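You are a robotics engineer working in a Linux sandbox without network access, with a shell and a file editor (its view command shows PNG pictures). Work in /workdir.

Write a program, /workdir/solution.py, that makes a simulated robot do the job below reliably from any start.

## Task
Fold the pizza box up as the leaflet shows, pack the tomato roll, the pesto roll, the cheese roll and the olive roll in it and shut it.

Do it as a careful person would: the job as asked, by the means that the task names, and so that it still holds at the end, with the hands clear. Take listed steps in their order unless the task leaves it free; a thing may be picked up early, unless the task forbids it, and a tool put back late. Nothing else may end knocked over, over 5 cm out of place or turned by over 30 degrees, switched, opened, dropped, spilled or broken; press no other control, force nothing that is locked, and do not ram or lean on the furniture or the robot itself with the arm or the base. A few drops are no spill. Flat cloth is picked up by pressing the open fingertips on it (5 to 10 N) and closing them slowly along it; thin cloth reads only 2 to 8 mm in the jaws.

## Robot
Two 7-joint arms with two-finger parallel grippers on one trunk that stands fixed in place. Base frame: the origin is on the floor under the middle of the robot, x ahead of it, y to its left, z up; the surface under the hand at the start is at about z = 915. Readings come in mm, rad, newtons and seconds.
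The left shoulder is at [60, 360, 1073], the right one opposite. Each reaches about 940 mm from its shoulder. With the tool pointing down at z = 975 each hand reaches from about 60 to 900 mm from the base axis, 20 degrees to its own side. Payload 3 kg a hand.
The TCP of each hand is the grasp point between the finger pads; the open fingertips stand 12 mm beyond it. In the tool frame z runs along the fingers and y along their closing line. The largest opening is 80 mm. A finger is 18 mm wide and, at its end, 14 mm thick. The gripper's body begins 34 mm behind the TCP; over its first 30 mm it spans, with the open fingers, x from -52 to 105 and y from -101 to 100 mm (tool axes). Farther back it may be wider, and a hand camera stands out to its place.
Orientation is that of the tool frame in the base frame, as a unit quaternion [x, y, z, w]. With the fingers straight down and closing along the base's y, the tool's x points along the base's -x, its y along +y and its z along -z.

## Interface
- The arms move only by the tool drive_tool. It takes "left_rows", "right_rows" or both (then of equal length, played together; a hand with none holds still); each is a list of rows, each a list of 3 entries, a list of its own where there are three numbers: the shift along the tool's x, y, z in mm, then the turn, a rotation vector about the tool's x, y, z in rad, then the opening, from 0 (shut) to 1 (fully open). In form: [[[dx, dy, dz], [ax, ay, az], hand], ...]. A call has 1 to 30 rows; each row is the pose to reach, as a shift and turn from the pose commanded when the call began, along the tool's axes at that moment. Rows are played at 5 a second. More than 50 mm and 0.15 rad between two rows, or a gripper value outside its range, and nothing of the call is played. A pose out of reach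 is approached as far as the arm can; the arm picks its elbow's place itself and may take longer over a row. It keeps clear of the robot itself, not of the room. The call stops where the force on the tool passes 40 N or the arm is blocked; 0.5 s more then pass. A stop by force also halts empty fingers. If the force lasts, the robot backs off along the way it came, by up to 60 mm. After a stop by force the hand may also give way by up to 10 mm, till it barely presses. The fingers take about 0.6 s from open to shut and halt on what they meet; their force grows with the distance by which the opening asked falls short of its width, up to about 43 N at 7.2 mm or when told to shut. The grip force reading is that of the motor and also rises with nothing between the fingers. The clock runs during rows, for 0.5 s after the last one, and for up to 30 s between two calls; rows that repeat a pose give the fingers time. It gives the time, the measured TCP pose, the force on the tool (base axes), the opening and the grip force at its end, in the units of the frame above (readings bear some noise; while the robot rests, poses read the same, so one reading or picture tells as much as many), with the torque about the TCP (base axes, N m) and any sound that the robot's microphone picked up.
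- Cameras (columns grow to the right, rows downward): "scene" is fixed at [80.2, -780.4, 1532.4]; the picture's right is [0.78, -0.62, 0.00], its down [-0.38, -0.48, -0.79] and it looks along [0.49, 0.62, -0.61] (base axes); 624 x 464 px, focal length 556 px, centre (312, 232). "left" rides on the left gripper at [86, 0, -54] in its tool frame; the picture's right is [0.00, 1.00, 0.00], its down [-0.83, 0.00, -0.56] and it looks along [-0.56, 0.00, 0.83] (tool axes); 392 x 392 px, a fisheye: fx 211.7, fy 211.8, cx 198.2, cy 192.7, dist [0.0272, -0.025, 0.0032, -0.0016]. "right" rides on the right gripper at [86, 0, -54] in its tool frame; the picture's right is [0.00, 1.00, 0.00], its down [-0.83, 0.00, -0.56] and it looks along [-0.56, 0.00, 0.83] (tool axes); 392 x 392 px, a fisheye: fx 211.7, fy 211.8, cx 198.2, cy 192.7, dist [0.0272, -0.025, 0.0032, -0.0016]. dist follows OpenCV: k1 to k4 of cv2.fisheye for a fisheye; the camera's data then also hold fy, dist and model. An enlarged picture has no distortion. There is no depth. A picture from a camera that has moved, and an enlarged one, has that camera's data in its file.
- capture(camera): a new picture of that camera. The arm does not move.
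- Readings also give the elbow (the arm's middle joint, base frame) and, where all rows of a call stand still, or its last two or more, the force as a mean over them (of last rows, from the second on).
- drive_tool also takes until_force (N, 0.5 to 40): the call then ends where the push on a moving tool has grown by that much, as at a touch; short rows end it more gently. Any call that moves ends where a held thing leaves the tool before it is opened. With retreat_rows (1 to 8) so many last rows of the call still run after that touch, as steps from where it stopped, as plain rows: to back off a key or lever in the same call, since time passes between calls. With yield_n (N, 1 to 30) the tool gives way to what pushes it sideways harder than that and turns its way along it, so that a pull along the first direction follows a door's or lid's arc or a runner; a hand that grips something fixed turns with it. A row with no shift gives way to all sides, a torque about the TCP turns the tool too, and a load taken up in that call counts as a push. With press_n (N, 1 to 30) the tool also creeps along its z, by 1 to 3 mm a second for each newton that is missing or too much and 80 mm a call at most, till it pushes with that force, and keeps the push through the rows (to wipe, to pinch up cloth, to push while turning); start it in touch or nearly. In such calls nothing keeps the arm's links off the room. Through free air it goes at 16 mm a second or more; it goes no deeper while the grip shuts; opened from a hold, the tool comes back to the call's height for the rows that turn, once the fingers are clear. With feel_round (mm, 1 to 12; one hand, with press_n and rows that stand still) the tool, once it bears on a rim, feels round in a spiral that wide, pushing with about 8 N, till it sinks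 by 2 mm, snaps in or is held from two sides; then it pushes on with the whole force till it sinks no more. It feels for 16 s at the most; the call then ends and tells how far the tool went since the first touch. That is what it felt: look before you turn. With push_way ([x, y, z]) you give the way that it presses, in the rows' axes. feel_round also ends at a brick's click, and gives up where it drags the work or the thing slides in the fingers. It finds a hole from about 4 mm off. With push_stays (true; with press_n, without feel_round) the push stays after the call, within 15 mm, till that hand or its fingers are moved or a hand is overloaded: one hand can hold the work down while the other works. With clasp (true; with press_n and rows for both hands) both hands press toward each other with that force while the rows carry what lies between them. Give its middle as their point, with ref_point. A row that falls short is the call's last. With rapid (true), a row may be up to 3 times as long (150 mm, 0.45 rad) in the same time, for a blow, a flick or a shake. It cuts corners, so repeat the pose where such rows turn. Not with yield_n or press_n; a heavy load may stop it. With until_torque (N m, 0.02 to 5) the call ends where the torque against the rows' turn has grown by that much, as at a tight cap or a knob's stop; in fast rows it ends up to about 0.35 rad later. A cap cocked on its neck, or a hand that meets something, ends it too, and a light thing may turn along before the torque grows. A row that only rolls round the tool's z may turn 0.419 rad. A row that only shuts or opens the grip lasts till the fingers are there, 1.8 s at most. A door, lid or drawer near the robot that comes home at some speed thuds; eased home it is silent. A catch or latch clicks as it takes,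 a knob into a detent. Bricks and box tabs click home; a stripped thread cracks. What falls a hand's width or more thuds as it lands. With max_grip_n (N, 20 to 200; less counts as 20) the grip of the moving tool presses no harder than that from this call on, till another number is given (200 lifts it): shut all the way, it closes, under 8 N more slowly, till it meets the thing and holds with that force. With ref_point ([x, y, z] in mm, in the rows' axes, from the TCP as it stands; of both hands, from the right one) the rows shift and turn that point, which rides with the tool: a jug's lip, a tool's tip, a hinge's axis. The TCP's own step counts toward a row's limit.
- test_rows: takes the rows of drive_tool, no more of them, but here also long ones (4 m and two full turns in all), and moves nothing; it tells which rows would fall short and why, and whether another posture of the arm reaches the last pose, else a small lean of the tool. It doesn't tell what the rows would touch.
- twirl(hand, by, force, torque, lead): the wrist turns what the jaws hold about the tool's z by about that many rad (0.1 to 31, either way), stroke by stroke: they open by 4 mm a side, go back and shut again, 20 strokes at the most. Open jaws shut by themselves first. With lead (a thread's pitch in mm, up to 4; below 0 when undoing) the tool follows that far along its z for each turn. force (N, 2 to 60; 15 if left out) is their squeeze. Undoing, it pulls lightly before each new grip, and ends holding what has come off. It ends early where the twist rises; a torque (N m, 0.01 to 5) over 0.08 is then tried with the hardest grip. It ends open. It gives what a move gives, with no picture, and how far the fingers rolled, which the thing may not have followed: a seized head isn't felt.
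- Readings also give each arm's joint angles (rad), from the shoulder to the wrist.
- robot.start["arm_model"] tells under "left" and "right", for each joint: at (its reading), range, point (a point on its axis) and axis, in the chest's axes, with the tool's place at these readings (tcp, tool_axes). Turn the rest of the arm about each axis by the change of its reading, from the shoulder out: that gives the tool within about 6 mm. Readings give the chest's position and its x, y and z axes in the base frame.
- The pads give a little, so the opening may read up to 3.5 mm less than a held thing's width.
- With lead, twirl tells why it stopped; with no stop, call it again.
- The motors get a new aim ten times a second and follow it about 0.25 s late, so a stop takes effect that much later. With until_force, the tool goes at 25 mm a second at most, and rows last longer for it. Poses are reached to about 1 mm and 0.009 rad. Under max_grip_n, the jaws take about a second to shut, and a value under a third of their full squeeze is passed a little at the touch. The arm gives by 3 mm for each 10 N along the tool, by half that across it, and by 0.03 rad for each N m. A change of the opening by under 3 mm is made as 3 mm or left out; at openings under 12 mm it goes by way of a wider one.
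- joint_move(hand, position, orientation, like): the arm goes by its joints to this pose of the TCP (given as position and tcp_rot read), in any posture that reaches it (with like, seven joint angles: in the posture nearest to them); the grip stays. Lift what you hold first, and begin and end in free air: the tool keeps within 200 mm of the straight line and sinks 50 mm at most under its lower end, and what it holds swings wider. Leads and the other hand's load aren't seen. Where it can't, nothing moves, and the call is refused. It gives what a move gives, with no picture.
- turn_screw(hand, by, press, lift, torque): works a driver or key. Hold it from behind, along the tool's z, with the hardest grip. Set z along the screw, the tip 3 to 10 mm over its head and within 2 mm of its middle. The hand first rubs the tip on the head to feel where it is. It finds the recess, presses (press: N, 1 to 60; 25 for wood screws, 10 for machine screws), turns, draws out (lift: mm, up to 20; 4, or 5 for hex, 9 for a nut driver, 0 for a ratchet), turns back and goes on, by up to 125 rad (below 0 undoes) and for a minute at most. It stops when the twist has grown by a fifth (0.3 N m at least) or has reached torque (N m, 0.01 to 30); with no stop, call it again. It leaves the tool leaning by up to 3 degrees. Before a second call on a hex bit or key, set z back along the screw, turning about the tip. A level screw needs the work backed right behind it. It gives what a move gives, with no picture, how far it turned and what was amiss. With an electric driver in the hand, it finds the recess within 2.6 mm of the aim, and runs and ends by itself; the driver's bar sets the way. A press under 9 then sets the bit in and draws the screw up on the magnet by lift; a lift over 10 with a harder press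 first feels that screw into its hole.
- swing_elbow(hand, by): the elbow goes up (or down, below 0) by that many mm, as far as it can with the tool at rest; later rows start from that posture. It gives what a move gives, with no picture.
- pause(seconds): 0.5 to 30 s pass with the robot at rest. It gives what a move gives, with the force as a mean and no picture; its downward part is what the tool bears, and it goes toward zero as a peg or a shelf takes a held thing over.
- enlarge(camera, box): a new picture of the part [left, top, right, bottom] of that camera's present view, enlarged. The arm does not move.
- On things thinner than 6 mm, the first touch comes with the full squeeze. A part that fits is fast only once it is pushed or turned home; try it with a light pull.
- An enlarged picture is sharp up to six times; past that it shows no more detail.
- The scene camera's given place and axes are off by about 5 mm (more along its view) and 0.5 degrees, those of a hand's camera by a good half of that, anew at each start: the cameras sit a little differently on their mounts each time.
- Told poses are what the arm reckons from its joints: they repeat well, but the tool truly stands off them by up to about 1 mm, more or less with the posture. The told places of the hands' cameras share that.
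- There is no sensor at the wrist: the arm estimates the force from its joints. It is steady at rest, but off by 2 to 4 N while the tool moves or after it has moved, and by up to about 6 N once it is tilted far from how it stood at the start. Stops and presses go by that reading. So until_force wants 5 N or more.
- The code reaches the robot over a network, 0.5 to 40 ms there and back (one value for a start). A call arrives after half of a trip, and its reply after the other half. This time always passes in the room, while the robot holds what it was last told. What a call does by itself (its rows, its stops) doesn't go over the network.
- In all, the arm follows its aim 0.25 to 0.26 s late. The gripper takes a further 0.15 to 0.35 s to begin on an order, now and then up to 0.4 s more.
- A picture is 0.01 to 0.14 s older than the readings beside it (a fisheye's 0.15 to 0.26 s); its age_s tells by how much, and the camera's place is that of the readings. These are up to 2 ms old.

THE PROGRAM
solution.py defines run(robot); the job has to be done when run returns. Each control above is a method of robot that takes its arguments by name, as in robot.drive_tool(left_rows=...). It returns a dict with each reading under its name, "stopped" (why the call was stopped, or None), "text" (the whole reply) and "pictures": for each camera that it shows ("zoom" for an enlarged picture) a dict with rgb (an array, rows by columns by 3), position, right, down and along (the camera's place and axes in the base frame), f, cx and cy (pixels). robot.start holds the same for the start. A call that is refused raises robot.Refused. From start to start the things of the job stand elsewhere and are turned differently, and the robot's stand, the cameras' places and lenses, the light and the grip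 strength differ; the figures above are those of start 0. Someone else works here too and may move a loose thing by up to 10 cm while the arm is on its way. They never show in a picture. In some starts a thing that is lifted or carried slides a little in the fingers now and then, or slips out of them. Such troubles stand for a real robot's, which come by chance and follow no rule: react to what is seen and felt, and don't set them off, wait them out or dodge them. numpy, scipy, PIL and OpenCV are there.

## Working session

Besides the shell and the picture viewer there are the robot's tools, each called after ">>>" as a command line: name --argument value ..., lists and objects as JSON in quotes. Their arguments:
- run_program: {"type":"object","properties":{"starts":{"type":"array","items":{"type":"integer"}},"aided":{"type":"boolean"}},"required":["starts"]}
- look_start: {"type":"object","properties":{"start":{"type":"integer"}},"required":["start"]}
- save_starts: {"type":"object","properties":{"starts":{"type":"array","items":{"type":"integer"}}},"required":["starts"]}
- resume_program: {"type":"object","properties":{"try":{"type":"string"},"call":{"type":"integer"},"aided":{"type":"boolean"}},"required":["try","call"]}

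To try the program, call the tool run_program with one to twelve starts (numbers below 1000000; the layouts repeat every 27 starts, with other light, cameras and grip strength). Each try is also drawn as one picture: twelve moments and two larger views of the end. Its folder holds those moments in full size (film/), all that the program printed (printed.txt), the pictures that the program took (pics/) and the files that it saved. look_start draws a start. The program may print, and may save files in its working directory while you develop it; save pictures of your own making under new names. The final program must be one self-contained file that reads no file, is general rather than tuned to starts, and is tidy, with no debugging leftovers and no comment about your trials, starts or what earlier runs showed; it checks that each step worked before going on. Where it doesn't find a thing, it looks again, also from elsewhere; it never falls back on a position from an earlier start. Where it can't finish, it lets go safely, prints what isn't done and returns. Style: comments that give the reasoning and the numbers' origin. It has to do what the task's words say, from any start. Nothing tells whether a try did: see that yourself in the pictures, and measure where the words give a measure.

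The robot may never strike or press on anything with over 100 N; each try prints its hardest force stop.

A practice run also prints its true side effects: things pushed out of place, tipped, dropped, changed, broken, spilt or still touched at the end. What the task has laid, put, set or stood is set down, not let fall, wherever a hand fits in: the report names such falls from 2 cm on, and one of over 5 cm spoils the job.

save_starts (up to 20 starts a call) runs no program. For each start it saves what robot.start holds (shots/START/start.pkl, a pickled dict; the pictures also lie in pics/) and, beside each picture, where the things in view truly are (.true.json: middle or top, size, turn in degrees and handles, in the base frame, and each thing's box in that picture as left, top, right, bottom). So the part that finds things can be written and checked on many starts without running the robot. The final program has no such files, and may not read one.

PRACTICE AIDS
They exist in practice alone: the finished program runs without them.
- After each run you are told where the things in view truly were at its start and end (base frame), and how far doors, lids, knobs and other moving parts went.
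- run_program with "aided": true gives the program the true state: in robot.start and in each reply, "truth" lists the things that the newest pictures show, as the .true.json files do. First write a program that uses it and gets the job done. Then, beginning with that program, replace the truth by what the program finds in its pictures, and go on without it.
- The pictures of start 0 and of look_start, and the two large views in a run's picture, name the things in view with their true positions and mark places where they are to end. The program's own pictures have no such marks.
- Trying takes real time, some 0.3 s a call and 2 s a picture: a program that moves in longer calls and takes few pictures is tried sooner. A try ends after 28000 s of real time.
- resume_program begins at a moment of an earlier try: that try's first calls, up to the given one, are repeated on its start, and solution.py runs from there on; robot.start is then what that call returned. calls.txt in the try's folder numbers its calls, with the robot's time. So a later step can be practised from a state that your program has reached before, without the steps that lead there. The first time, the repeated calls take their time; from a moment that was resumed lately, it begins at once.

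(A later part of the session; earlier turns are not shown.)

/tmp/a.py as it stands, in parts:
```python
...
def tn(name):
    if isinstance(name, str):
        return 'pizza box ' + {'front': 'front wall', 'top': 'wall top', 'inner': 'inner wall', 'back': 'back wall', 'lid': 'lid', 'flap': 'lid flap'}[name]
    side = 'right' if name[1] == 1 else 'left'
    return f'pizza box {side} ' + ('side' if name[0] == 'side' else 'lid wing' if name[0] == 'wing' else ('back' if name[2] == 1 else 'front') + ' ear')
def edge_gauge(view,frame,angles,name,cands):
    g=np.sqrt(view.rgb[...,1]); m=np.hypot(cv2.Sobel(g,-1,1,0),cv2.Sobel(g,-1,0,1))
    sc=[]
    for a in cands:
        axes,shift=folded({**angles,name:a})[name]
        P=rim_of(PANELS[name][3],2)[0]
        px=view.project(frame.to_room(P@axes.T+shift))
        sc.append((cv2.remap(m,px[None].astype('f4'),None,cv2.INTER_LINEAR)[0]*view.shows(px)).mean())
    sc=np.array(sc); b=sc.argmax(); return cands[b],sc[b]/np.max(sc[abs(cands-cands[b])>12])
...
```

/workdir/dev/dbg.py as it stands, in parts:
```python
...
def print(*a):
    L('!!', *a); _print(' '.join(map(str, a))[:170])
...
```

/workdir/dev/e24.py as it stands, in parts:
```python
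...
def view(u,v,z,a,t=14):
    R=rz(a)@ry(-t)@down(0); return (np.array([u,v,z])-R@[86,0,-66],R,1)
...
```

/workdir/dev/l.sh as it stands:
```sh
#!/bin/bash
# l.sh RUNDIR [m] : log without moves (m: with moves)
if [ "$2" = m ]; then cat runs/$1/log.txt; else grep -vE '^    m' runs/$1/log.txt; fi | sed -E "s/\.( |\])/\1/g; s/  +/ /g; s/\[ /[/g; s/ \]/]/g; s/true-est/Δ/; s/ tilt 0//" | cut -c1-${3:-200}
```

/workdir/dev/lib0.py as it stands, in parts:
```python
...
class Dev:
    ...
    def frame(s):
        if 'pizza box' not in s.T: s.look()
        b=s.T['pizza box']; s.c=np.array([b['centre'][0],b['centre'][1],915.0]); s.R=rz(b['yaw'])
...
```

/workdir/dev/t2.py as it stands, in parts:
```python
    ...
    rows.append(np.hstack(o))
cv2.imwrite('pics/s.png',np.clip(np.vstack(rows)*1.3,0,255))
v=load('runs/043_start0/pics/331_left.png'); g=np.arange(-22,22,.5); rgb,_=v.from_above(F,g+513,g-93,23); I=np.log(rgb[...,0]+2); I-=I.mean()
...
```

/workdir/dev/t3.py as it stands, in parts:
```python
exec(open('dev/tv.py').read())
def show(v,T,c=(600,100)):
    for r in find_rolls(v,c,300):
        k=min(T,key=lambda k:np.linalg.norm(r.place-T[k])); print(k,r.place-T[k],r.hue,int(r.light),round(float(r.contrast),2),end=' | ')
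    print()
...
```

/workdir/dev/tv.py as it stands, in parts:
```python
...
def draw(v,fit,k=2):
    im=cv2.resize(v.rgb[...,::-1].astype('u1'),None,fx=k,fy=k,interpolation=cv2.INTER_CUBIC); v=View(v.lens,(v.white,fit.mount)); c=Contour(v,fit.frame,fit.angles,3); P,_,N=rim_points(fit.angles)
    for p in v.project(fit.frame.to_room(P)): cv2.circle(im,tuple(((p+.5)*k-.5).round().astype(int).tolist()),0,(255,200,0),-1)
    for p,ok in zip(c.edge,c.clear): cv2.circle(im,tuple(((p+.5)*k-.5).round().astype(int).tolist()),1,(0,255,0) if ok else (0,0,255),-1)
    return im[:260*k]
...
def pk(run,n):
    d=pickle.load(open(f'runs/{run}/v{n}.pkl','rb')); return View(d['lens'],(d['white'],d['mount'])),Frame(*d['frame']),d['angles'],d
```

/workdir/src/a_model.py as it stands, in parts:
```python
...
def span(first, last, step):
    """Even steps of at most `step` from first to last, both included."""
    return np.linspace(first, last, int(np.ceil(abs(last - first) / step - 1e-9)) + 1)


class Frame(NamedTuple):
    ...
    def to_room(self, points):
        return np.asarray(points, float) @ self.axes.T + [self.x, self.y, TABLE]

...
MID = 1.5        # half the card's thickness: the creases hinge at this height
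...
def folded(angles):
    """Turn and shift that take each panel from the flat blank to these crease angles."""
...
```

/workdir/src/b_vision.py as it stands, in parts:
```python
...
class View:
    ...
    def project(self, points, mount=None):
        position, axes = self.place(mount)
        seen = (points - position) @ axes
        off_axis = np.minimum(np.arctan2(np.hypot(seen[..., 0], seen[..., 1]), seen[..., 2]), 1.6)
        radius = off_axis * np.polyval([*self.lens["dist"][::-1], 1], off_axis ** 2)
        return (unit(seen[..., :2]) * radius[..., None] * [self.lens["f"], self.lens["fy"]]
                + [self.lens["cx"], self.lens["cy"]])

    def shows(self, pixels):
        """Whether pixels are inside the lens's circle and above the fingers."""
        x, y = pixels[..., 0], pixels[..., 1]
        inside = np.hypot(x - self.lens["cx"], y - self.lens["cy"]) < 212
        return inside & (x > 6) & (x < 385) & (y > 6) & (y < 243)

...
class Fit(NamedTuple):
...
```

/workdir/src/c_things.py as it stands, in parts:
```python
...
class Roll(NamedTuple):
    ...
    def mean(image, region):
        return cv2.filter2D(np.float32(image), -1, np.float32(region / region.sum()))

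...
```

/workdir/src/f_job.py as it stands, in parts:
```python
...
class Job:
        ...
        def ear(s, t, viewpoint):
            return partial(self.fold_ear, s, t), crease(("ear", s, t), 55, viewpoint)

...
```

```bash
cd /workdir; for s in 6 8; do bash dev/l.sh 054_start$s "" 150 | grep -A100 "start the far side" | cut -d'|' -f1; echo; done
```

```text
== start the far side call 39 t 58
 #42 fit ok [360.4 -221.2 178.4] share 0.96 doubt 0.4 Δ u 2.4 v 0.9 yaw -0.4 
 #46 fit ok [360.4 -221.6 178.4] share 0.96 doubt 0.4 Δ u 2.4 v 0.5 yaw -0.4 
 #56 fit ok [361.8 -220.9 179] share 0.99 doubt 0.6 side-:9/10.9 Δ u 2.8 v 0.2 yaw -0.0 tilt 1 
== fold up the far side call 56 t 96
 at [361.8 -220.9 179] depth 76.0
 #63 fit ok [361.8 -221.3 179] share 0.98 doubt 0.5 side-:81/77.5 Δ u 2.9 v -0.2 yaw 0.0 tilt 1 
== fold in the far front ear call 63 t 118
 #69 fit ok [362.8 -221.2 178.7] share 0.95 doubt 0.5 ear--:70/71.0 Δ u 3.8 v -0.1 yaw 0.3 tilt 1 
== fold in the far back ear call 69 t 135
 #75 fit ok [362.6 -220.6 178.7] share 0.91 doubt 0.5 ear-+:70/71.6 Δ u 3.6 v 0.5 yaw 0.3 tilt 1 
== fold up the near side call 75 t 149
 #80 fit ok [529.2 -219 179.5] share 0.88 doubt 0.6 Δ u 4.2 v -0.9 yaw 0.5 tilt 1 
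 at [529.2 -219 179.5] depth 244.0
 #84 fit ok [526.7 -218.9 179.8] share 0.95 doubt 0.5 Δ u 1.7 v -0.9 yaw 0.2 tilt 2 
== fold in the near back ear call 84 t 164
 #90 fit ok [528.2 -218.6 179.6] share 0.83 doubt 0.5 ear++:24/69.4 Δ u 3.2 v 0.4 yaw 0.4 tilt 2 
!! fold in the near back ear: the look shows it undone
 #96 fit ok [527.6 -218.5 179.6] share 0.80 doubt 0.5 ear++:25/71.7 Δ u 2.6 v 0.5 yaw 0.4 tilt 2 
!! fold in the near back ear: the look shows it undone
 #102 fit ok [527.4 -218.8 179.6] share 0.83 doubt 0.5 ear++:16/73.1 Δ u 2.4 v 0.2 yaw 0.4 tilt 2 
!! fold in the near back ear: the look shows it undone
 #108 fit ok [527.9 -219 179.5] share 0.78 doubt 0.5 ear++:24/73.1 Δ u 2.9 v 0.0 yaw 0.5 tilt 2 
!! fold in the near back ear: the look shows it undone
!! Gave up, as it has failed 4 times Not done: fold in the near back ear; fold in the near front ear; start the front wall; roll the front wall over; 
 end t 239.1 Fbe=71 Fwing=13 Fside=76 Nbe=73 Nside=51

== start the far side call 43 t 68
 #46 fit ok [669.5 -333.8 183] share 0.94 doubt 0.4 Δ u 2.6 v 1.0 yaw 0.0 
 #50 fit ok [669.8 -334.1 182.9] share 0.96 doubt 0.4 Δ u 2.8 v 0.7 yaw 0.1 
 #60 fit ok [672.4 -332.7 183.3] share 0.97 doubt 0.7 side-:8/11.1 Δ u 2.5 v 2.2 yaw -0.3 tilt 1 
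== fold up the far side call 60 t 107
 #63 fit ok [662 -333.7 180.1] share 0.97 doubt 0.6 Δ u 2.0 v 2.3 yaw -0.1 tilt 1 
 at [662 -333.7 180.1] depth 76.0
 #70 fit ok [662.9 -335.1 180] share 0.96 doubt 0.6 side-:81/77.7 Δ u 2.9 v 1.9 yaw 0.0 tilt 1 
== fold in the far front ear call 70 t 131
 #76 fit ok [664.5 -334.9 179.6] share 0.93 doubt 0.6 ear--:69/69.5 Δ u 4.5 v 2.1 yaw 0.4 tilt 1 
== fold in the far back ear call 76 t 148
 #82 fit ok [663.3 -335.1 179.7] share 0.93 doubt 0.5 ear-+:71/71.7 Δ u 3.3 v 1.9 yaw 0.3 tilt 1 
== fold up the near side call 82 t 162
 #87 fit ok [679.8 -290.9 179.2] share 0.90 doubt 0.6 Δ u 5.8 v 0.2 yaw 0.8 tilt 2 
 at [679.8 -290.9 179.2] depth 94.0
 #91 fit ok [677.3 -291.2 179.3] share 0.95 doubt 0.5 Δ u 2.3 v -0.1 yaw 0.7 tilt 1 
== fold in the near back ear call 91 t 175
 #97 fit ok [677.5 -291.2 179.3] share 0.89 doubt 0.5 ear++:72/70.3 Δ u 2.5 v -0.2 yaw 0.7 tilt 2 
== fold in the near front ear call 97 t 190
 #101 fit ok [682.2 -290.3 178.4] share 0.90 doubt 0.6 side+:54/ Δ u 1.2 v 1.7 yaw -0.4 
 #108 fit BAD [695.9 -293.6 183.5] share 0.36 doubt 0.9 Δ u 13.8 v -2.4 yaw -5.5 tilt 1 
 #110 fit BAD [675.7 -290.3 180.4] share 0.37 doubt 0.7 Δ u -6.3 v 1.8 yaw -2.4 tilt 1 
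 #112 fit ok [683.5 -290.3 178.3] share 0.65 doubt 0.5 Δ u 1.5 v 1.7 yaw -0.3 tilt 1 
 #118 fit ok [682.3 -290.9 177.8] share 0.66 doubt 0.5 ear+-:-1300/66.3 Δ u 0.2 v 2.1 yaw 0.2 tilt 1 
!! fold in the near front ear: the look shows it undone
 #120 fit ok [683.5 -291.4 178.3] share 0.71 doubt 0.5 Δ u 1.5 v 1.7 yaw -0.3 tilt 1 
 #126 fit ok [681.4 -291 177.7] share 0.67 doubt 0.5 ear+-:-541/70.3 Δ u -0.7 v 2.0 yaw 0.3 tilt 1 
!! fold in the near front ear: the look shows it undone
 #128 fit ok [683 -291.1 178.2] share 0.72 doubt 0.4 Δ u 0.9 v 2.0 yaw -0.2 tilt 1 
 #134 fit ok [682.1 -291.3 177.8] share 0.64 doubt 0.5 ear+-:-580/71.2 Δ u 0.0 v 1.7 yaw 0.2 tilt 1 
!! fold in the near front ear: the look shows it undone
 #136 fit ok [682.9 -291.4 178.2] share 0.70 doubt 0.5 Δ u 0.9 v 1.6 yaw -0.2 tilt 1 
 #142 fit BAD [681.9 -291.2 177.7] share 0.66 doubt 0.5 ear+-:70/72.0 Δ u -0.2 v 1.8 yaw 0.3 tilt 1 
 #144 fit BAD [671.9 -291.6 181.4] share 0.33 doubt 0.9 ear+-:75/72.0 Δ u -10.0 v 1.6 yaw -3.4 tilt 1 
 #146 fit ok [683.2 -291.2 178.4] share 0.64 doubt 0.5 ear+-:3/72.0 Δ u 1.1 v 1.9 yaw -0.4 tilt 1 
!! fold in the near front ear: the look shows it undone
!! Gave up, as it has failed 4 times Not done: fold in the near front ear; start the front wall; roll the front wall over; seat the tabs; square the n
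 end t 292.2 Fbe=71 Ffe=69 Fside=76 Nbe=70 Nfe=72 Nside=51
```

```bash
cd /workdir && cat > dev/show.py <<'E'
# show.py run:n ... : draw the saved fits
exec(open('dev/tv.py').read())
ims=[]
for a in sys.argv[1:]:
    run,n=a.split(':'); v,fr,an,d=pk(glob.glob(f'runs/{run}')[0][5:],int(n))
    im=draw(v,Fit(fr,an,v.mount,0,0)); cv2.putText(im,a,(5,20),0,.6,(0,255,255),1); ims.append(im)
while len(ims)%2: ims.append(0*ims[0])
cv2.imwrite('pics/s.png',np.vstack([np.hstack(ims[i:i+2]) for i in range(0,len(ims),2)]))
E
python3 dev/show.py 054_start6:90 054_start8:101 054_start8:108 054_start8:146
```

```text
(no output)
```

View /workdir/pics/s.png

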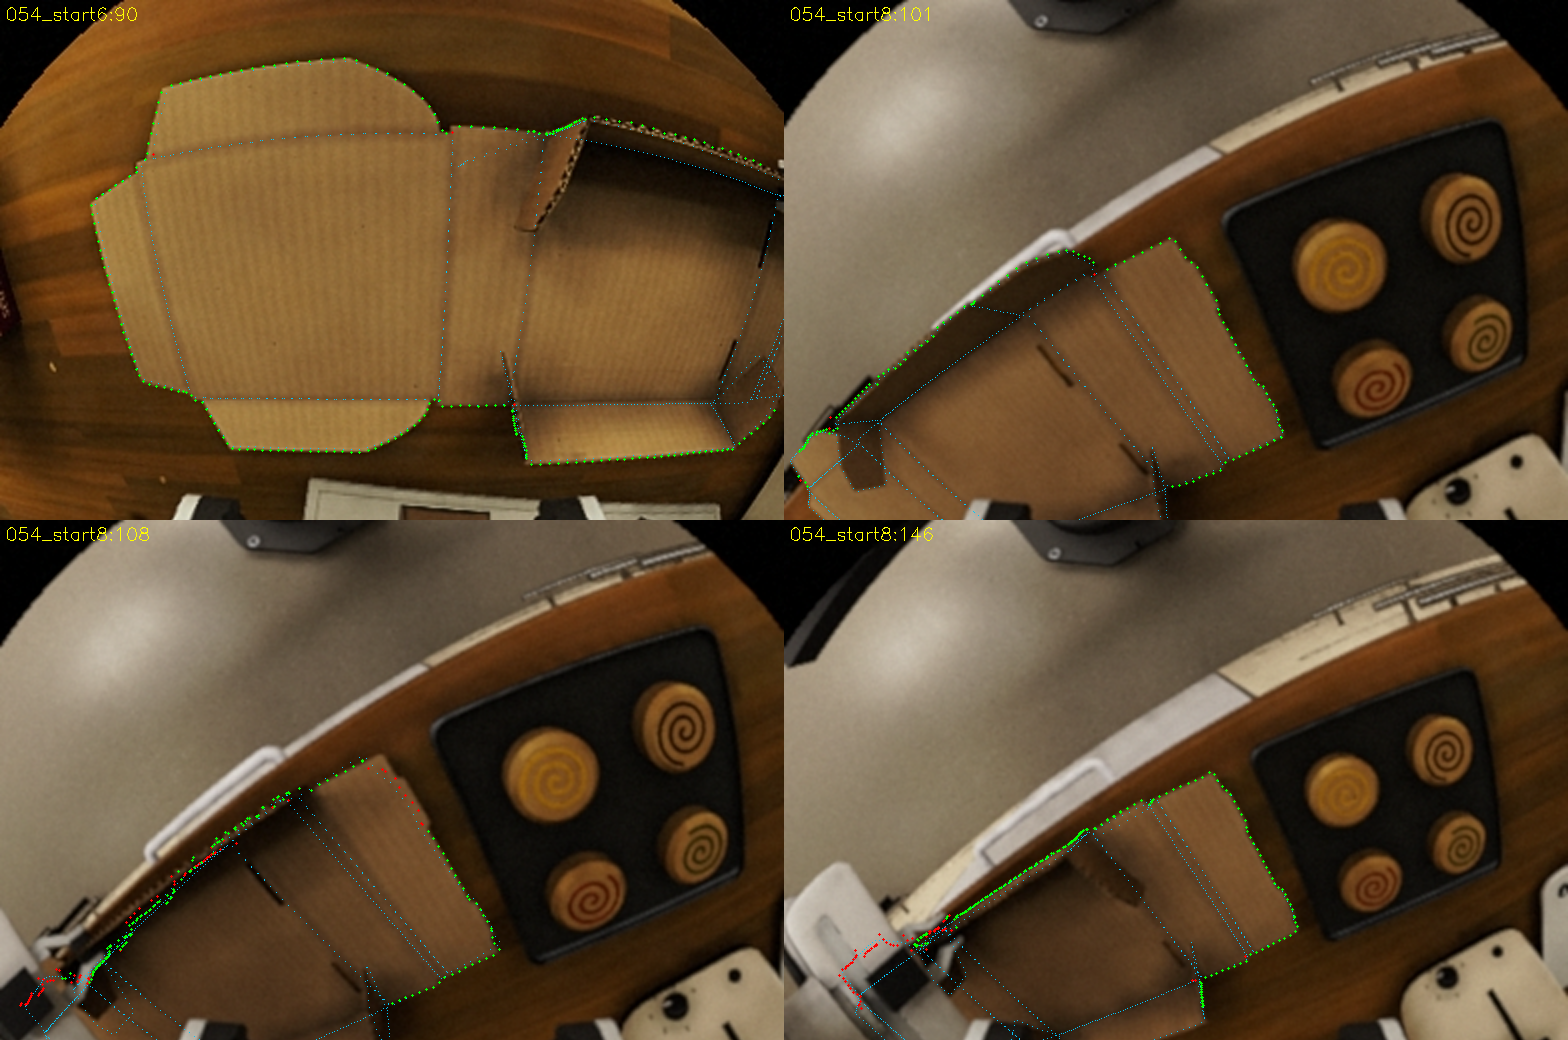

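```bash
cd /workdir && cat > /tmp/c.py <<'E'
exec(open('/tmp/a.py').read().split('def edge_gauge')[0])
import os,re
def flute(view,frame,angles,name,cands):
    g=np.log(view.rgb[...,1]+10); sc=[]; seen=[]
    s,t=name[1:]
    P=np.array([[s*132.5,t*v,MID] for v in np.arange(94,122,1.)])
    for a in cands:
        axes,shift=folded({**angles,name:a})[name]
        px=view.project(frame.to_room(P@axes.T+shift)); l=cv2.remap(g,px[None].astype('f4'),None,cv2.INTER_LINEAR)[0]
        sc.append(np.median(np.abs(l[6:]+l[:-6]-2*l[3:-3]))); seen.append(view.shows(px).mean())
    return np.array(sc),np.mean(seen)
c=span(-8,104,2)
for run in sorted(glob.glob('runs/054*')):
  run=run[5:]; log=open(f'runs/{run}/log.txt').read()
  for n,k in re.findall(r'#(\d+) fit ok .*? (ear[-+][-+]):',log)+[(str(int(n)),'') for n in re.findall(r'#(\d+) fit ok .*? side-:[78]\d',log)]:
    v,fr,an,d=pk(run,int(n)); o=[]
    an={k_:(70 if k_[0]=='ear' and not 50<a<100 else a) for k_,a in an.items()}
    for name in [('ear',1 if k[3]=='+' else -1,1 if k[4]=='+' else -1)] if k else [('ear',-1,1),('ear',-1,-1)]:
        sc,seen=flute(v,fr,an,name,c); b=sc.argmax()
        o.append(f"{name[1:]} true {d['T'].get(tn(name),{}).get('now')} got {c[b]:.0f} peak {sc[b]:.2f} ratio {sc[b]/sc[abs(c-c[b])>14].max():.1f} seen {seen:.1f}")
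    print(run[-1],n,*o)
E
python3 /tmp/c.py
```

```text
1 76 (-1, -1) true 72.7 got 64 peak 0.27 ratio 4.1 seen 1.0
1 82 (-1, 1) true 68.7 got 60 peak 0.67 ratio 7.2 seen 1.0
1 97 (1, 1) true 68.0 got 70 peak 0.94 ratio 2.7 seen 1.0
1 114 (1, -1) true 69.7 got 74 peak 0.61 ratio 2.1 seen 1.0
1 70 (-1, 1) true -0.4 got -8 peak 0.38 ratio 5.9 seen 1.0 (-1, -1) true -0.1 got -8 peak 0.11 ratio 2.1 seen 1.0
6 69 (-1, -1) true 71.0 got 62 peak 0.45 ratio 5.2 seen 1.0
6 75 (-1, 1) true 71.6 got 66 peak 1.10 ratio 6.8 seen 1.0
6 90 (1, 1) true 69.4 got 70 peak 1.65 ratio 6.4 seen 1.0
6 96 (1, 1) true 71.7 got 72 peak 1.48 ratio 6.1 seen 1.0
6 102 (1, 1) true 73.1 got 74 peak 1.64 ratio 6.4 seen 1.0
6 108 (1, 1) true 73.1 got 74 peak 1.44 ratio 5.6 seen 1.0
6 63 (-1, 1) true -1.3 got -8 peak 0.36 ratio 4.6 seen 1.0 (-1, -1) true -1.3 got -8 peak 0.22 ratio 3.4 seen 1.0
7 70 (-1, -1) true 70.1 got 60 peak 0.31 ratio 5.5 seen 1.0
7 76 (-1, 1) true 70.5 got 64 peak 1.08 ratio 10.7 seen 1.0
7 91 (1, 1) true 69.3 got 68 peak 1.16 ratio 2.4 seen 1.0
7 97 (1, 1) true 72.7 got 72 peak 1.13 ratio 2.2 seen 1.0
7 114 (1, -1) true 67.1 got 66 peak 1.22 ratio 3.9 seen 1.0
7 64 (-1, 1) true -0.8 got -8 peak 0.35 ratio 5.6 seen 1.0 (-1, -1) true -0.7 got -8 peak 0.08 ratio 1.6 seen 1.0
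8 76 (-1, -1) true 69.5 got 58 peak 0.44 ratio 4.2 seen 1.0
8 82 (-1, 1) true 71.7 got 68 peak 1.27 ratio 7.8 seen 1.0
8 97 (1, 1) true 70.3 got 72 peak 1.60 ratio 4.6 seen 1.0
8 118 (1, -1) true 66.3 got 72 peak 0.35 ratio 2.7 seen 1.0
8 126 (1, -1) true 70.3 got 76 peak 0.31 ratio 2.1 seen 1.0
8 134 (1, -1) true 71.2 got 76 peak 0.35 ratio 2.4 seen 1.0
8 146 (1, -1) true 72.0 got 76 peak 0.26 ratio 2.5 seen 1.0
8 70 (-1, 1) true -1.3 got -8 peak 0.69 ratio 8.2 seen 1.0 (-1, -1) true -1.3 got 66 peak 0.10 ratio 1.0 seen 1.0
```

```bash
cd /workdir && bash dev/l.sh 054_start1 m 175 | grep -A75 "== start the front wall" | grep -vE "hold_near_side|let_go| look" | cut -c1-170; ls runs/054_start1/film runs/054_start1/pics | tr '\n' ' ' | cut -c1-900
```

```text
== start the front wall call 114 t 217
 m115 start_front_wall:1154 t219 L [57.2 -405.6 234] e [0.2 -0.1 0] F [-0 1.1 -0.7] w 80.1 g 0.0 
 m121 grasp:974 t228 R [89.6 -44.6 25.8] e [-1.1 0.4 5.6] F [-2.3 0.1 10.7] w 2.6 g 31.1 
 m123 start_front_wall:1160 t233 R [90.8 -86.7 56.8] e [0.1 -0.1 0.9] F [-2.2 2.9 3.3] w 2.6 g 30.7 
 m124 start_front_wall:1161 t236 R [90.6 -45.3 28.3] e [-0 -0.3 0.2] F [-0.8 -1.1 2.6] w 2.6 g 31.0 
 m130 grasp:974 t246 R [89.1 58.5 25.8] e [-1.5 0.5 5.7] F [-4.4 0.8 10.4] w 2.6 g 31.0 
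 #133 fit ok [683.7 -231.8 178.3] share 0.66 doubt 0.7 front:26/23.4 Δ u 0.7 v 0.2 yaw -0.3 tilt 1 | front=23 inner=1 Fbe=68 Ffe=72 Nbe=68 Nfe=69 Nside=78 top=1
== roll the front wall over call 133 t 249
 m134 slide:1077 t250 R [91.6 61.1 28.3] e [0.2 0 0.2] F [-0.7 1.6 2.2] w 2.6 g 31.1 
 #136 fit ok [677.9 -195.5 180.1] share 0.78 doubt 0.3 Δ u 0.9 v -0.5 yaw -0.1 tilt 1 | front=23 inner=1 Fbe=68 Ffe=72 Nbe=68 Nfe=69 Nside=78 top=1
 at [677.9 -195.5 180.1] depth 91.0
 m137 roll_over:1182 t254 L [29.3 -239.7 34.4] e [-0.7 -0.4 -0.7] F [-1.7 0 -0.1] w 49.9 g 0.1 
 m138 roll_over:1183 t256 L [29.6 -160.6 90.4] e [-0.4 0.6 1.4] F [-0 -1.9 1.9] w 49.7 g 0.1 
 m139 set_near_side:1133 t257 R [88.7 61.3 28.8] e [0.7 1.4 0] F [-0.2 1.7 1.8] w 2.6 g 31.1 
 m140 roll_over:1185 t259 L [29.6 -133.2 93.8] e [-0.4 -0.2 0.8] F [-0.8 -3 2.1] w 49.9 g 0.0 
 m141 roll_over:1186 t262 L [29.2 -81.1 57.2] e [-0.8 -1.5 1.3] F [0.6 -3.4 3.2] w 49.4 g 0.1 
 m142 roll_over:1195 t263 L [29.4 -76 53.9] e [-0.6 0.2 1.6] F [-0.1 -1.6 2.4] w 44.2 g 0.1 
 m143 roll_over:1195 t264 L [29.5 -75.2 50] e [-0.5 0.2 2.6] F [-0.6 -1.8 3.5] w 43.9 g 0.0 
 m144 roll_over:1195 t266 L [29.8 -73.7 45] e [-0.2 1.2 2.5] F [0.4 0.2 3] w 40.0 g 0.5 
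 m145 roll_over:1195 t267 L [29.6 -74 42.2] e [-0.4 0.8 4.4] F [0.5 -1.4 6.6] w 38.2 g 3.8 
 m146 roll_over:1195 t268 L [29.9 -74.3 39.9] e [-0.1 1.1 7.2] F [3.1 -2.7 11.5] w 37.7 g 1.7 
 m147 roll_over:1195 t268 L [29.5 -75.8 31] e [-0.5 0.6 3.4] F [-0.4 -1.2 5.7] w 35.1 g 1.3 
 m148 roll_over:1195 t270 L [29.9 -77.2 25.8] e [-0.1 0.6 3] F [-0.2 -0.7 6.1] w 32.2 g 4.3 
 m149 roll_over:1195 t271 L [28.9 -78.9 22] e [-1.1 0.6 3.7] F [0.1 0.5 0.5] w 26.5 g 3.9 STOP stopped in row 2 (left hand): the held thing left the tool; the commanded p
 m150 roll_over:1195 t272 L [29.8 -82.1 21.6] e [-0.2 0.4 2.7] F [-0.3 -0.2 1.1] w 21.3 g 5.3 STOP stopped in row 2 (left hand): the held thing left the tool; the command
 m151 roll_over:1195 t274 L [30.3 -83.1 21.7] e [0.3 0.9 2.2] F [0.3 0.5 2.5] w 20.8 g 10.2 
 m152 roll_over:1195 t275 L [29.9 -84.1 22] e [-0.1 1.4 1.9] F [-0.6 -0.6 5] w 19.5 g 18.6 
 m153 roll_over:1195 t276 L [29.9 -85.3 23.1] e [-0.1 1.7 2.4] F [-0.6 1.6 4.2] w 17.7 g 26.9 
 m154 roll_over:1195 t277 L [29.9 -85.9 23.3] e [-0.1 2.6 2] F [-0.6 3.6 3.2] w 17.7 g 26.2 
 m155 grasp:974 t278 L [29.7 -85.8 22.6] e [-0.3 2.7 5.3] F [0.3 3.5 7.6] w 17.4 g 25.6 
 m156 grasp:978 t281 L [29.8 -84.8 24.6] e [-0.2 3.7 7.3] F [0.6 3.8 1.7] w 28.1 g 0.7 
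 m157 grasp:974 t282 L [29 -85.4 25] e [-1 3.1 7.7] F [0.5 -0.6 3.4] w 14.0 g 31.2 
 m158 grasp:978 t284 L [30.3 -84.8 23.8] e [0.3 3.7 6.5] F [0.7 3 0.5] w 24.4 g 0.8 
!! roll the front wall over: the left hand has shut to 14.0 mm on 3 layers of card
 m159 withdraw:1523 t285 L [30.1 -85.2 23.6] e [0.1 3.3 6.3] F [0.4 0.8 1.4] w 40.6 g 0.0 
 m160 withdraw:1523 t286 L [29.9 -88.5 66.7] e [-0.1 -0 -0.6] F [-0.9 -1.7 -0.9] w 40.3 g 0.1 
 M161 withdraw:1523 t289 L [30.4 -88.8 216.1] e [0.4 -0.3 -53.9] F [0.6 -0.1 0.1] w 40.3 g 0.3 ['left hand out of reach, approached as far as the arm can: row 7 (row 7: t
 m165 withdraw:1523 t296 R [88.3 86.6 82.6] e [-0.2 0.5 -0] F [-1.1 0.2 1.7] w 49.7 g 0.1 
 m166 withdraw:1523 t297 R [89 107.3 127.3] e [0.2 -0 -0.6] F [-0.9 0.7 0.9] w 49.7 g 0.1 
 m167 withdraw:1523 t299 R [87.9 107.5 269.7] e [-0.9 0.2 -0.3] F [-1.3 0.1 1.6] w 49.7 g 0.1 
 m170 withdraw:1523 t308 R [174.6 -29.8 302.2] e [-0 -0.1 0.1] F [-1 0.4 0.7] w 65.8 g 0.1 
 M171 withdraw:1523 t309 R [174.7 -29.6 304.3] e [0.3 -0.1 -47.8] F [-1.3 0.9 0.4] w 65.8 g 0.0 ['right hand out of reach, approached as far as the arm can: row 1 (row 1:
 M172 withdraw:1523 t309 R [174.7 -29.6 304.1] e [0.3 -0.1 -48] F [-1.3 0.9 0.3] w 65.8 g 0.0 ['right hand out of reach, approached as far as the arm can: row 1 (row 1: t
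 m174 withdraw:1523 t311 L [3 -150.5 168.2] e [0 0 0] F [-0.6 0.8 -0.9] w 80.1 g 0.1 
 m175 withdraw:1523 t312 L [3.4 -151.5 218] e [0.4 -0.8 -0.2] F [0 0 1.4] w 80.1 g 0.0 
 M176 withdraw:1523 t314 L [3.7 -150.8 253.6] e [0.7 -0.1 -16.4] F [1 0.7 -0.7] w 80.1 g 0.0 ['left hand out of reach, approached as far as the arm can: row 3 (row 3: the
!! Gave up, as the left hand can't reach its pose Not done: roll the front wall over; seat the tabs; square the near back ear; square the far back ear; raise the back wal
 end t 316.7 front=48 inner=42 Fbe=68 Ffe=76 Nbe=68 Nfe=83 Nside=58 top=50
runs/054_start1/film: 00_0s.png 01_17s.png 02_41s.png 03_58s.png 04_78s.png 05_105s.png 06_126s.png 07_164s.png 08_196s.png 09_236s.png 10_292s.png 11_317s.png  runs/054_start1/pics: 000_left.json 000_left.png 000_right.json 000_right.png 000_scene.json 000_scene.png 002_right.json 002_right.png 005_right.json 005_right.png 007_right.json 007_right.png 010_right.json 010_right.png 012_right.json 012_right.png 021_right.json 021_right.png 029_right.json 029_right.png 038_right.json 038_right.png 047_right.json 047_right.png 049_right.json 049_right.png 052_left.json 052_left.png 054_left.json 054_left.png 058_right.json 058_right.png 063_right.json 063_right.png 077_right.json 077_right.png 080_right.json 080_right.png 090_right.json 090_right.png 098_right.json 098_right.png 105_right.json 105_right.png 111_right.json 111_right.png 115_right.json 115_right.png 123_right.json 123_right.pn
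```

```bash
cd /workdir && bash dev/l.sh 054_start7 m 175 | grep -A32 "== roll the front wall" | grep -vE "hold_near_side|let_go| look" | cut -c1-170; bash dev/l.sh 050_start0 m 175 | grep -A22 "== roll_over" | cut -c1-130
```

```text
== roll the front wall over call 133 t 264
 m134 slide:1077 t265 R [92.6 58.7 28.6] e [-0.1 -0.1 0.5] F [1.3 2.6 -1.1] w 2.6 g 36.8 
 #136 fit ok [625 -86.1 180] share 0.74 doubt 0.4 Δ u 1.0 v 0.9 yaw -0.0 tilt 1 | front=22 inner=1 Fbe=70 Ffe=69 Nbe=72 Nfe=66 Nside=79 top=1
 at [625 -86.1 180] depth 90.0
 m137 roll_over:1182 t268 L [30.4 -241.6 31.3] e [0.4 -0.5 0.3] F [0.4 -0.2 -0.4] w 50.0 g 0.0 
 m138 roll_over:1183 t271 L [30.3 -162.2 89.9] e [0.3 -1 0.9] F [-0.5 -2.6 1.4] w 49.7 g 0.1 
 m139 set_near_side:1133 t272 R [88.2 60.2 28.7] e [0.2 0.5 -0.1] F [2.3 3.2 -1.1] w 2.6 g 36.9 
 m140 roll_over:1185 t273 L [30.5 -133.6 92.9] e [0.5 -0.6 -0.1] F [-0.1 -2.8 2.3] w 49.8 g 0.1 
 m141 roll_over:1186 t276 L [29.4 -80.6 57.1] e [-0.6 -1.1 1.2] F [0.6 -6.1 4] w 49.4 g 0.0 
 m142 roll_over:1195 t278 L [30 -76.8 53.7] e [-0 -0.6 1.4] F [0.2 -3.4 4.4] w 44.1 g 0.0 
 m143 roll_over:1195 t279 L [29.9 -76.1 49.6] e [-0.1 -0.7 2.2] F [0.1 -3.8 5.6] w 44.1 g 0.1 
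 m144 roll_over:1195 t280 L [29.9 -74.5 44.3] e [-0.1 0.5 1.8] F [0.3 -2.6 5] w 39.9 g 0.1 
 m145 roll_over:1195 t281 L [30 -73.6 40.3] e [-0 1.2 2.5] F [-0.1 -0.5 5.3] w 36.9 g 0.1 
 m146 roll_over:1195 t282 L [30.2 -74.5 35] e [0.2 0.9 2.3] F [-0.6 -0.4 6.7] w 36.9 g 0.1 
 m147 roll_over:1195 t283 L [30.6 -75.4 30.1] e [0.6 1 2.5] F [-0.4 0.8 5.5] w 33.9 g 0.5 
 m148 roll_over:1195 t284 L [30.6 -76.1 24.7] e [0.6 1.6 1.9] F [0.3 0.5 4.1] w 31.2 g 1.1 
 m149 roll_over:1195 t285 L [30.9 -78.4 20.3] e [0.9 1.2 2] F [1.2 1 3.7] w 28.5 g 0.6 
 m150 roll_over:1195 t287 L [30.2 -82 20.5] e [0.2 0.5 1.6] F [-0.2 -3.1 1.8] w 18.1 g 22.5 STOP stopped in row 2 (left hand): the held thing left the tool; the commanded
 m151 roll_over:1195 t288 L [30.4 -83.2 19.7] e [0.4 0.8 0.2] F [0.6 0.5 1.8] w 20.2 g 9.5 
 m152 roll_over:1195 t290 L [31.1 -84.1 20.4] e [1.1 1.4 0.3] F [1.3 2.1 2.7] w 18.7 g 17.1 
 m153 roll_over:1195 t291 L [31 -84.8 21.3] e [1 2.2 0.6] F [1 2.5 1.9] w 16.4 g 20.6 
 m154 roll_over:1195 t293 L [30.8 -87.8 21.7] e [0.8 0.7 0.4] F [0.5 1.9 2.3] w 9.0 g 36.8 
 m155 grasp:974 t294 L [30.8 -87.7 21.7] e [0.8 0.8 4.4] F [2.8 -0.6 10.4] w 9.0 g 36.7 
 m156 roll_over:1197 t296 L [30.9 -87.6 22] e [0.9 0.9 4.7] F [0.5 -0.2 0] w 32.0 g 0.0 
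 m157 roll_over:1198 t297 L [31.2 -87 79.5] e [1.2 1.5 -0.5] F [-0.1 -0.6 -0.2] w 32.0 g 0.0 
 #159 fit ok [625.8 -85.9 180.2] share 0.73 doubt 0.5 front:90/89.6 Δ u 1.8 v 1.1 yaw -0.2 | front=90 inner=102 Fbe=70 Ffe=90 Nbe=72 Nfe=90 Nside=89 top=77
== seat the tabs call 159 t 299
 m160 seat_tabs:1205 t302 L [0.2 -87.6 74.3] e [0.2 -1.6 -0.7] F [-0.6 -1.2 0.2] w 0.0 g 28.6 
 m161 seat_tabs:1206 t303 L [-0 -88 57.5] e [-0 -2 -0.5] F [-0.6 -0.3 0.2] w 0.0 g 28.4 
 M162 seat_tabs:1207 t304 L [-0.3 -87.6 52.5] e [-0.3 -1.6 8.5] F [-1.2 -2.8 1.2] w 0.0 g 28.5 STOP stopped in row 3 (left hand): the force on the tool changed by as much
 m163 seat_tabs:1208 t305 L [0.5 -85.7 74.1] e [0.5 0.3 -0.9] F [-0.4 0.4 -0.6] w 0.0 g 29.3 
== roll_over call 125 t 236
 slid to [526 -216.5 180] depth 90.0
 m126 look:731 t237 L [-24.8 -127 163.7] e [-0.3 -0 -0.3] F [-0.4 -1.1 -0.3] w 79.7 g 0.0 
 #127 fit ok [522.4 -216.1 178.8] share 0.81 doubt 0.4 {'front': 26} Δ u 0.4 v -0.1 yaw 0.2 tilt 1 | front=24 inner=1 Fbe=68 Ffe=7
 m128 roll_over:1036 t239 L [30.5 -239.3 35.1] e [0.5 -0.1 -0.2] F [-1.1 -1.2 1.4] w 49.9 g 0.0 
 m129 roll_over:1037 t242 L [29.8 -162.2 89.8] e [-0.2 -0.9 0.8] F [-1.4 -4.9 3.3] w 49.6 g 0.0 
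 m130 set_near_side:954 t242 R [85.8 61.9 28.3] e [-0 0.9 -0.1] F [1.5 0.7 -1.7] w 2.6 g 43.3 
 m131 roll_over:1039 t244 L [29.8 -133.5 93.1] e [-0.2 -0.5 0.1] F [-2.8 -2.8 2.2] w 49.6 g 0.1 
 m132 roll_over:1040 t247 L [28.9 -80.1 57.1] e [-1.1 -0.6 1.2] F [-1 -5.1 6.6] w 49.3 g 0.0 
 m133 roll_over:1048 t248 L [29.4 -76.1 53.7] e [-0.6 0.1 1.4] F [-1.6 -4.7 5.3] w 44.2 g 0.1 
 m134 roll_over:1048 t249 L [29.5 -75.7 49.4] e [-0.5 -0.3 2] F [-0.2 -2.8 6.1] w 44.2 g 0.0 
 m135 roll_over:1048 t250 L [29.7 -74.2 44.5] e [-0.3 0.8 2] F [-1.1 -1.1 5.6] w 40.0 g 0.0 
 m136 roll_over:1048 t252 L [29.6 -74.3 40.1] e [-0.4 0.5 2.3] F [0.5 -1.3 5.8] w 38.1 g 3.7 
 m137 roll_over:1048 t252 L [29.7 -74.9 35.8] e [-0.3 0.5 3.1] F [-1.7 0.4 7.6] w 37.1 g 0.1 
 m138 roll_over:1048 t254 L [29.7 -75.6 30.3] e [-0.3 0.8 2.7] F [-0.4 -1 6.5] w 34.9 g 2.7 
 m139 roll_over:1048 t255 L [29.9 -77 26.4] e [-0.1 0.8 3.6] F [0.4 -0.5 3.8] w 31.7 g 3.6 STOP stopped in row 2 (left hand): the 
 m140 roll_over:1048 t257 L [29.8 -79.4 20.7] e [-0.2 0.1 2.4] F [-1.9 0.3 2.6] w 27.2 g 3.1 STOP stopped in row 2 (left hand): th
 m141 roll_over:1048 t259 L [29.6 -82.8 20.2] e [-0.4 -0.3 1.3] F [-0.7 -2.1 1.7] w 21.1 g 5.6 STOP stopped in row 2 (left hand): 
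 m142 roll_over:1048 t260 L [30 -83.3 20.3] e [0 0.7 0.8] F [-0.9 -2 3.2] w 20.8 g 10.9 
 m143 roll_over:1048 t262 L [30 -84.2 21.1] e [-0 1.3 1] F [-1.6 1.3 1.9] w 18.9 g 18.0 
 m144 roll_over:1048 t262 L [30 -85.4 22] e [0 1.6 1.3] F [-1.1 1.9 1.7] w 17.3 g 27.2 
 m145 roll_over:1048 t264 L [29.6 -88.6 22.6] e [-0.4 -0.1 1.3] F [-0.6 -0.9 2.7] w 9.0 g 43.0 
 m146 grasp:825 t265 L [29.7 -88.4 22.4] e [-0.3 0.1 5.1] F [0.6 -3 10.6] w 9.0 g 43.2 
```

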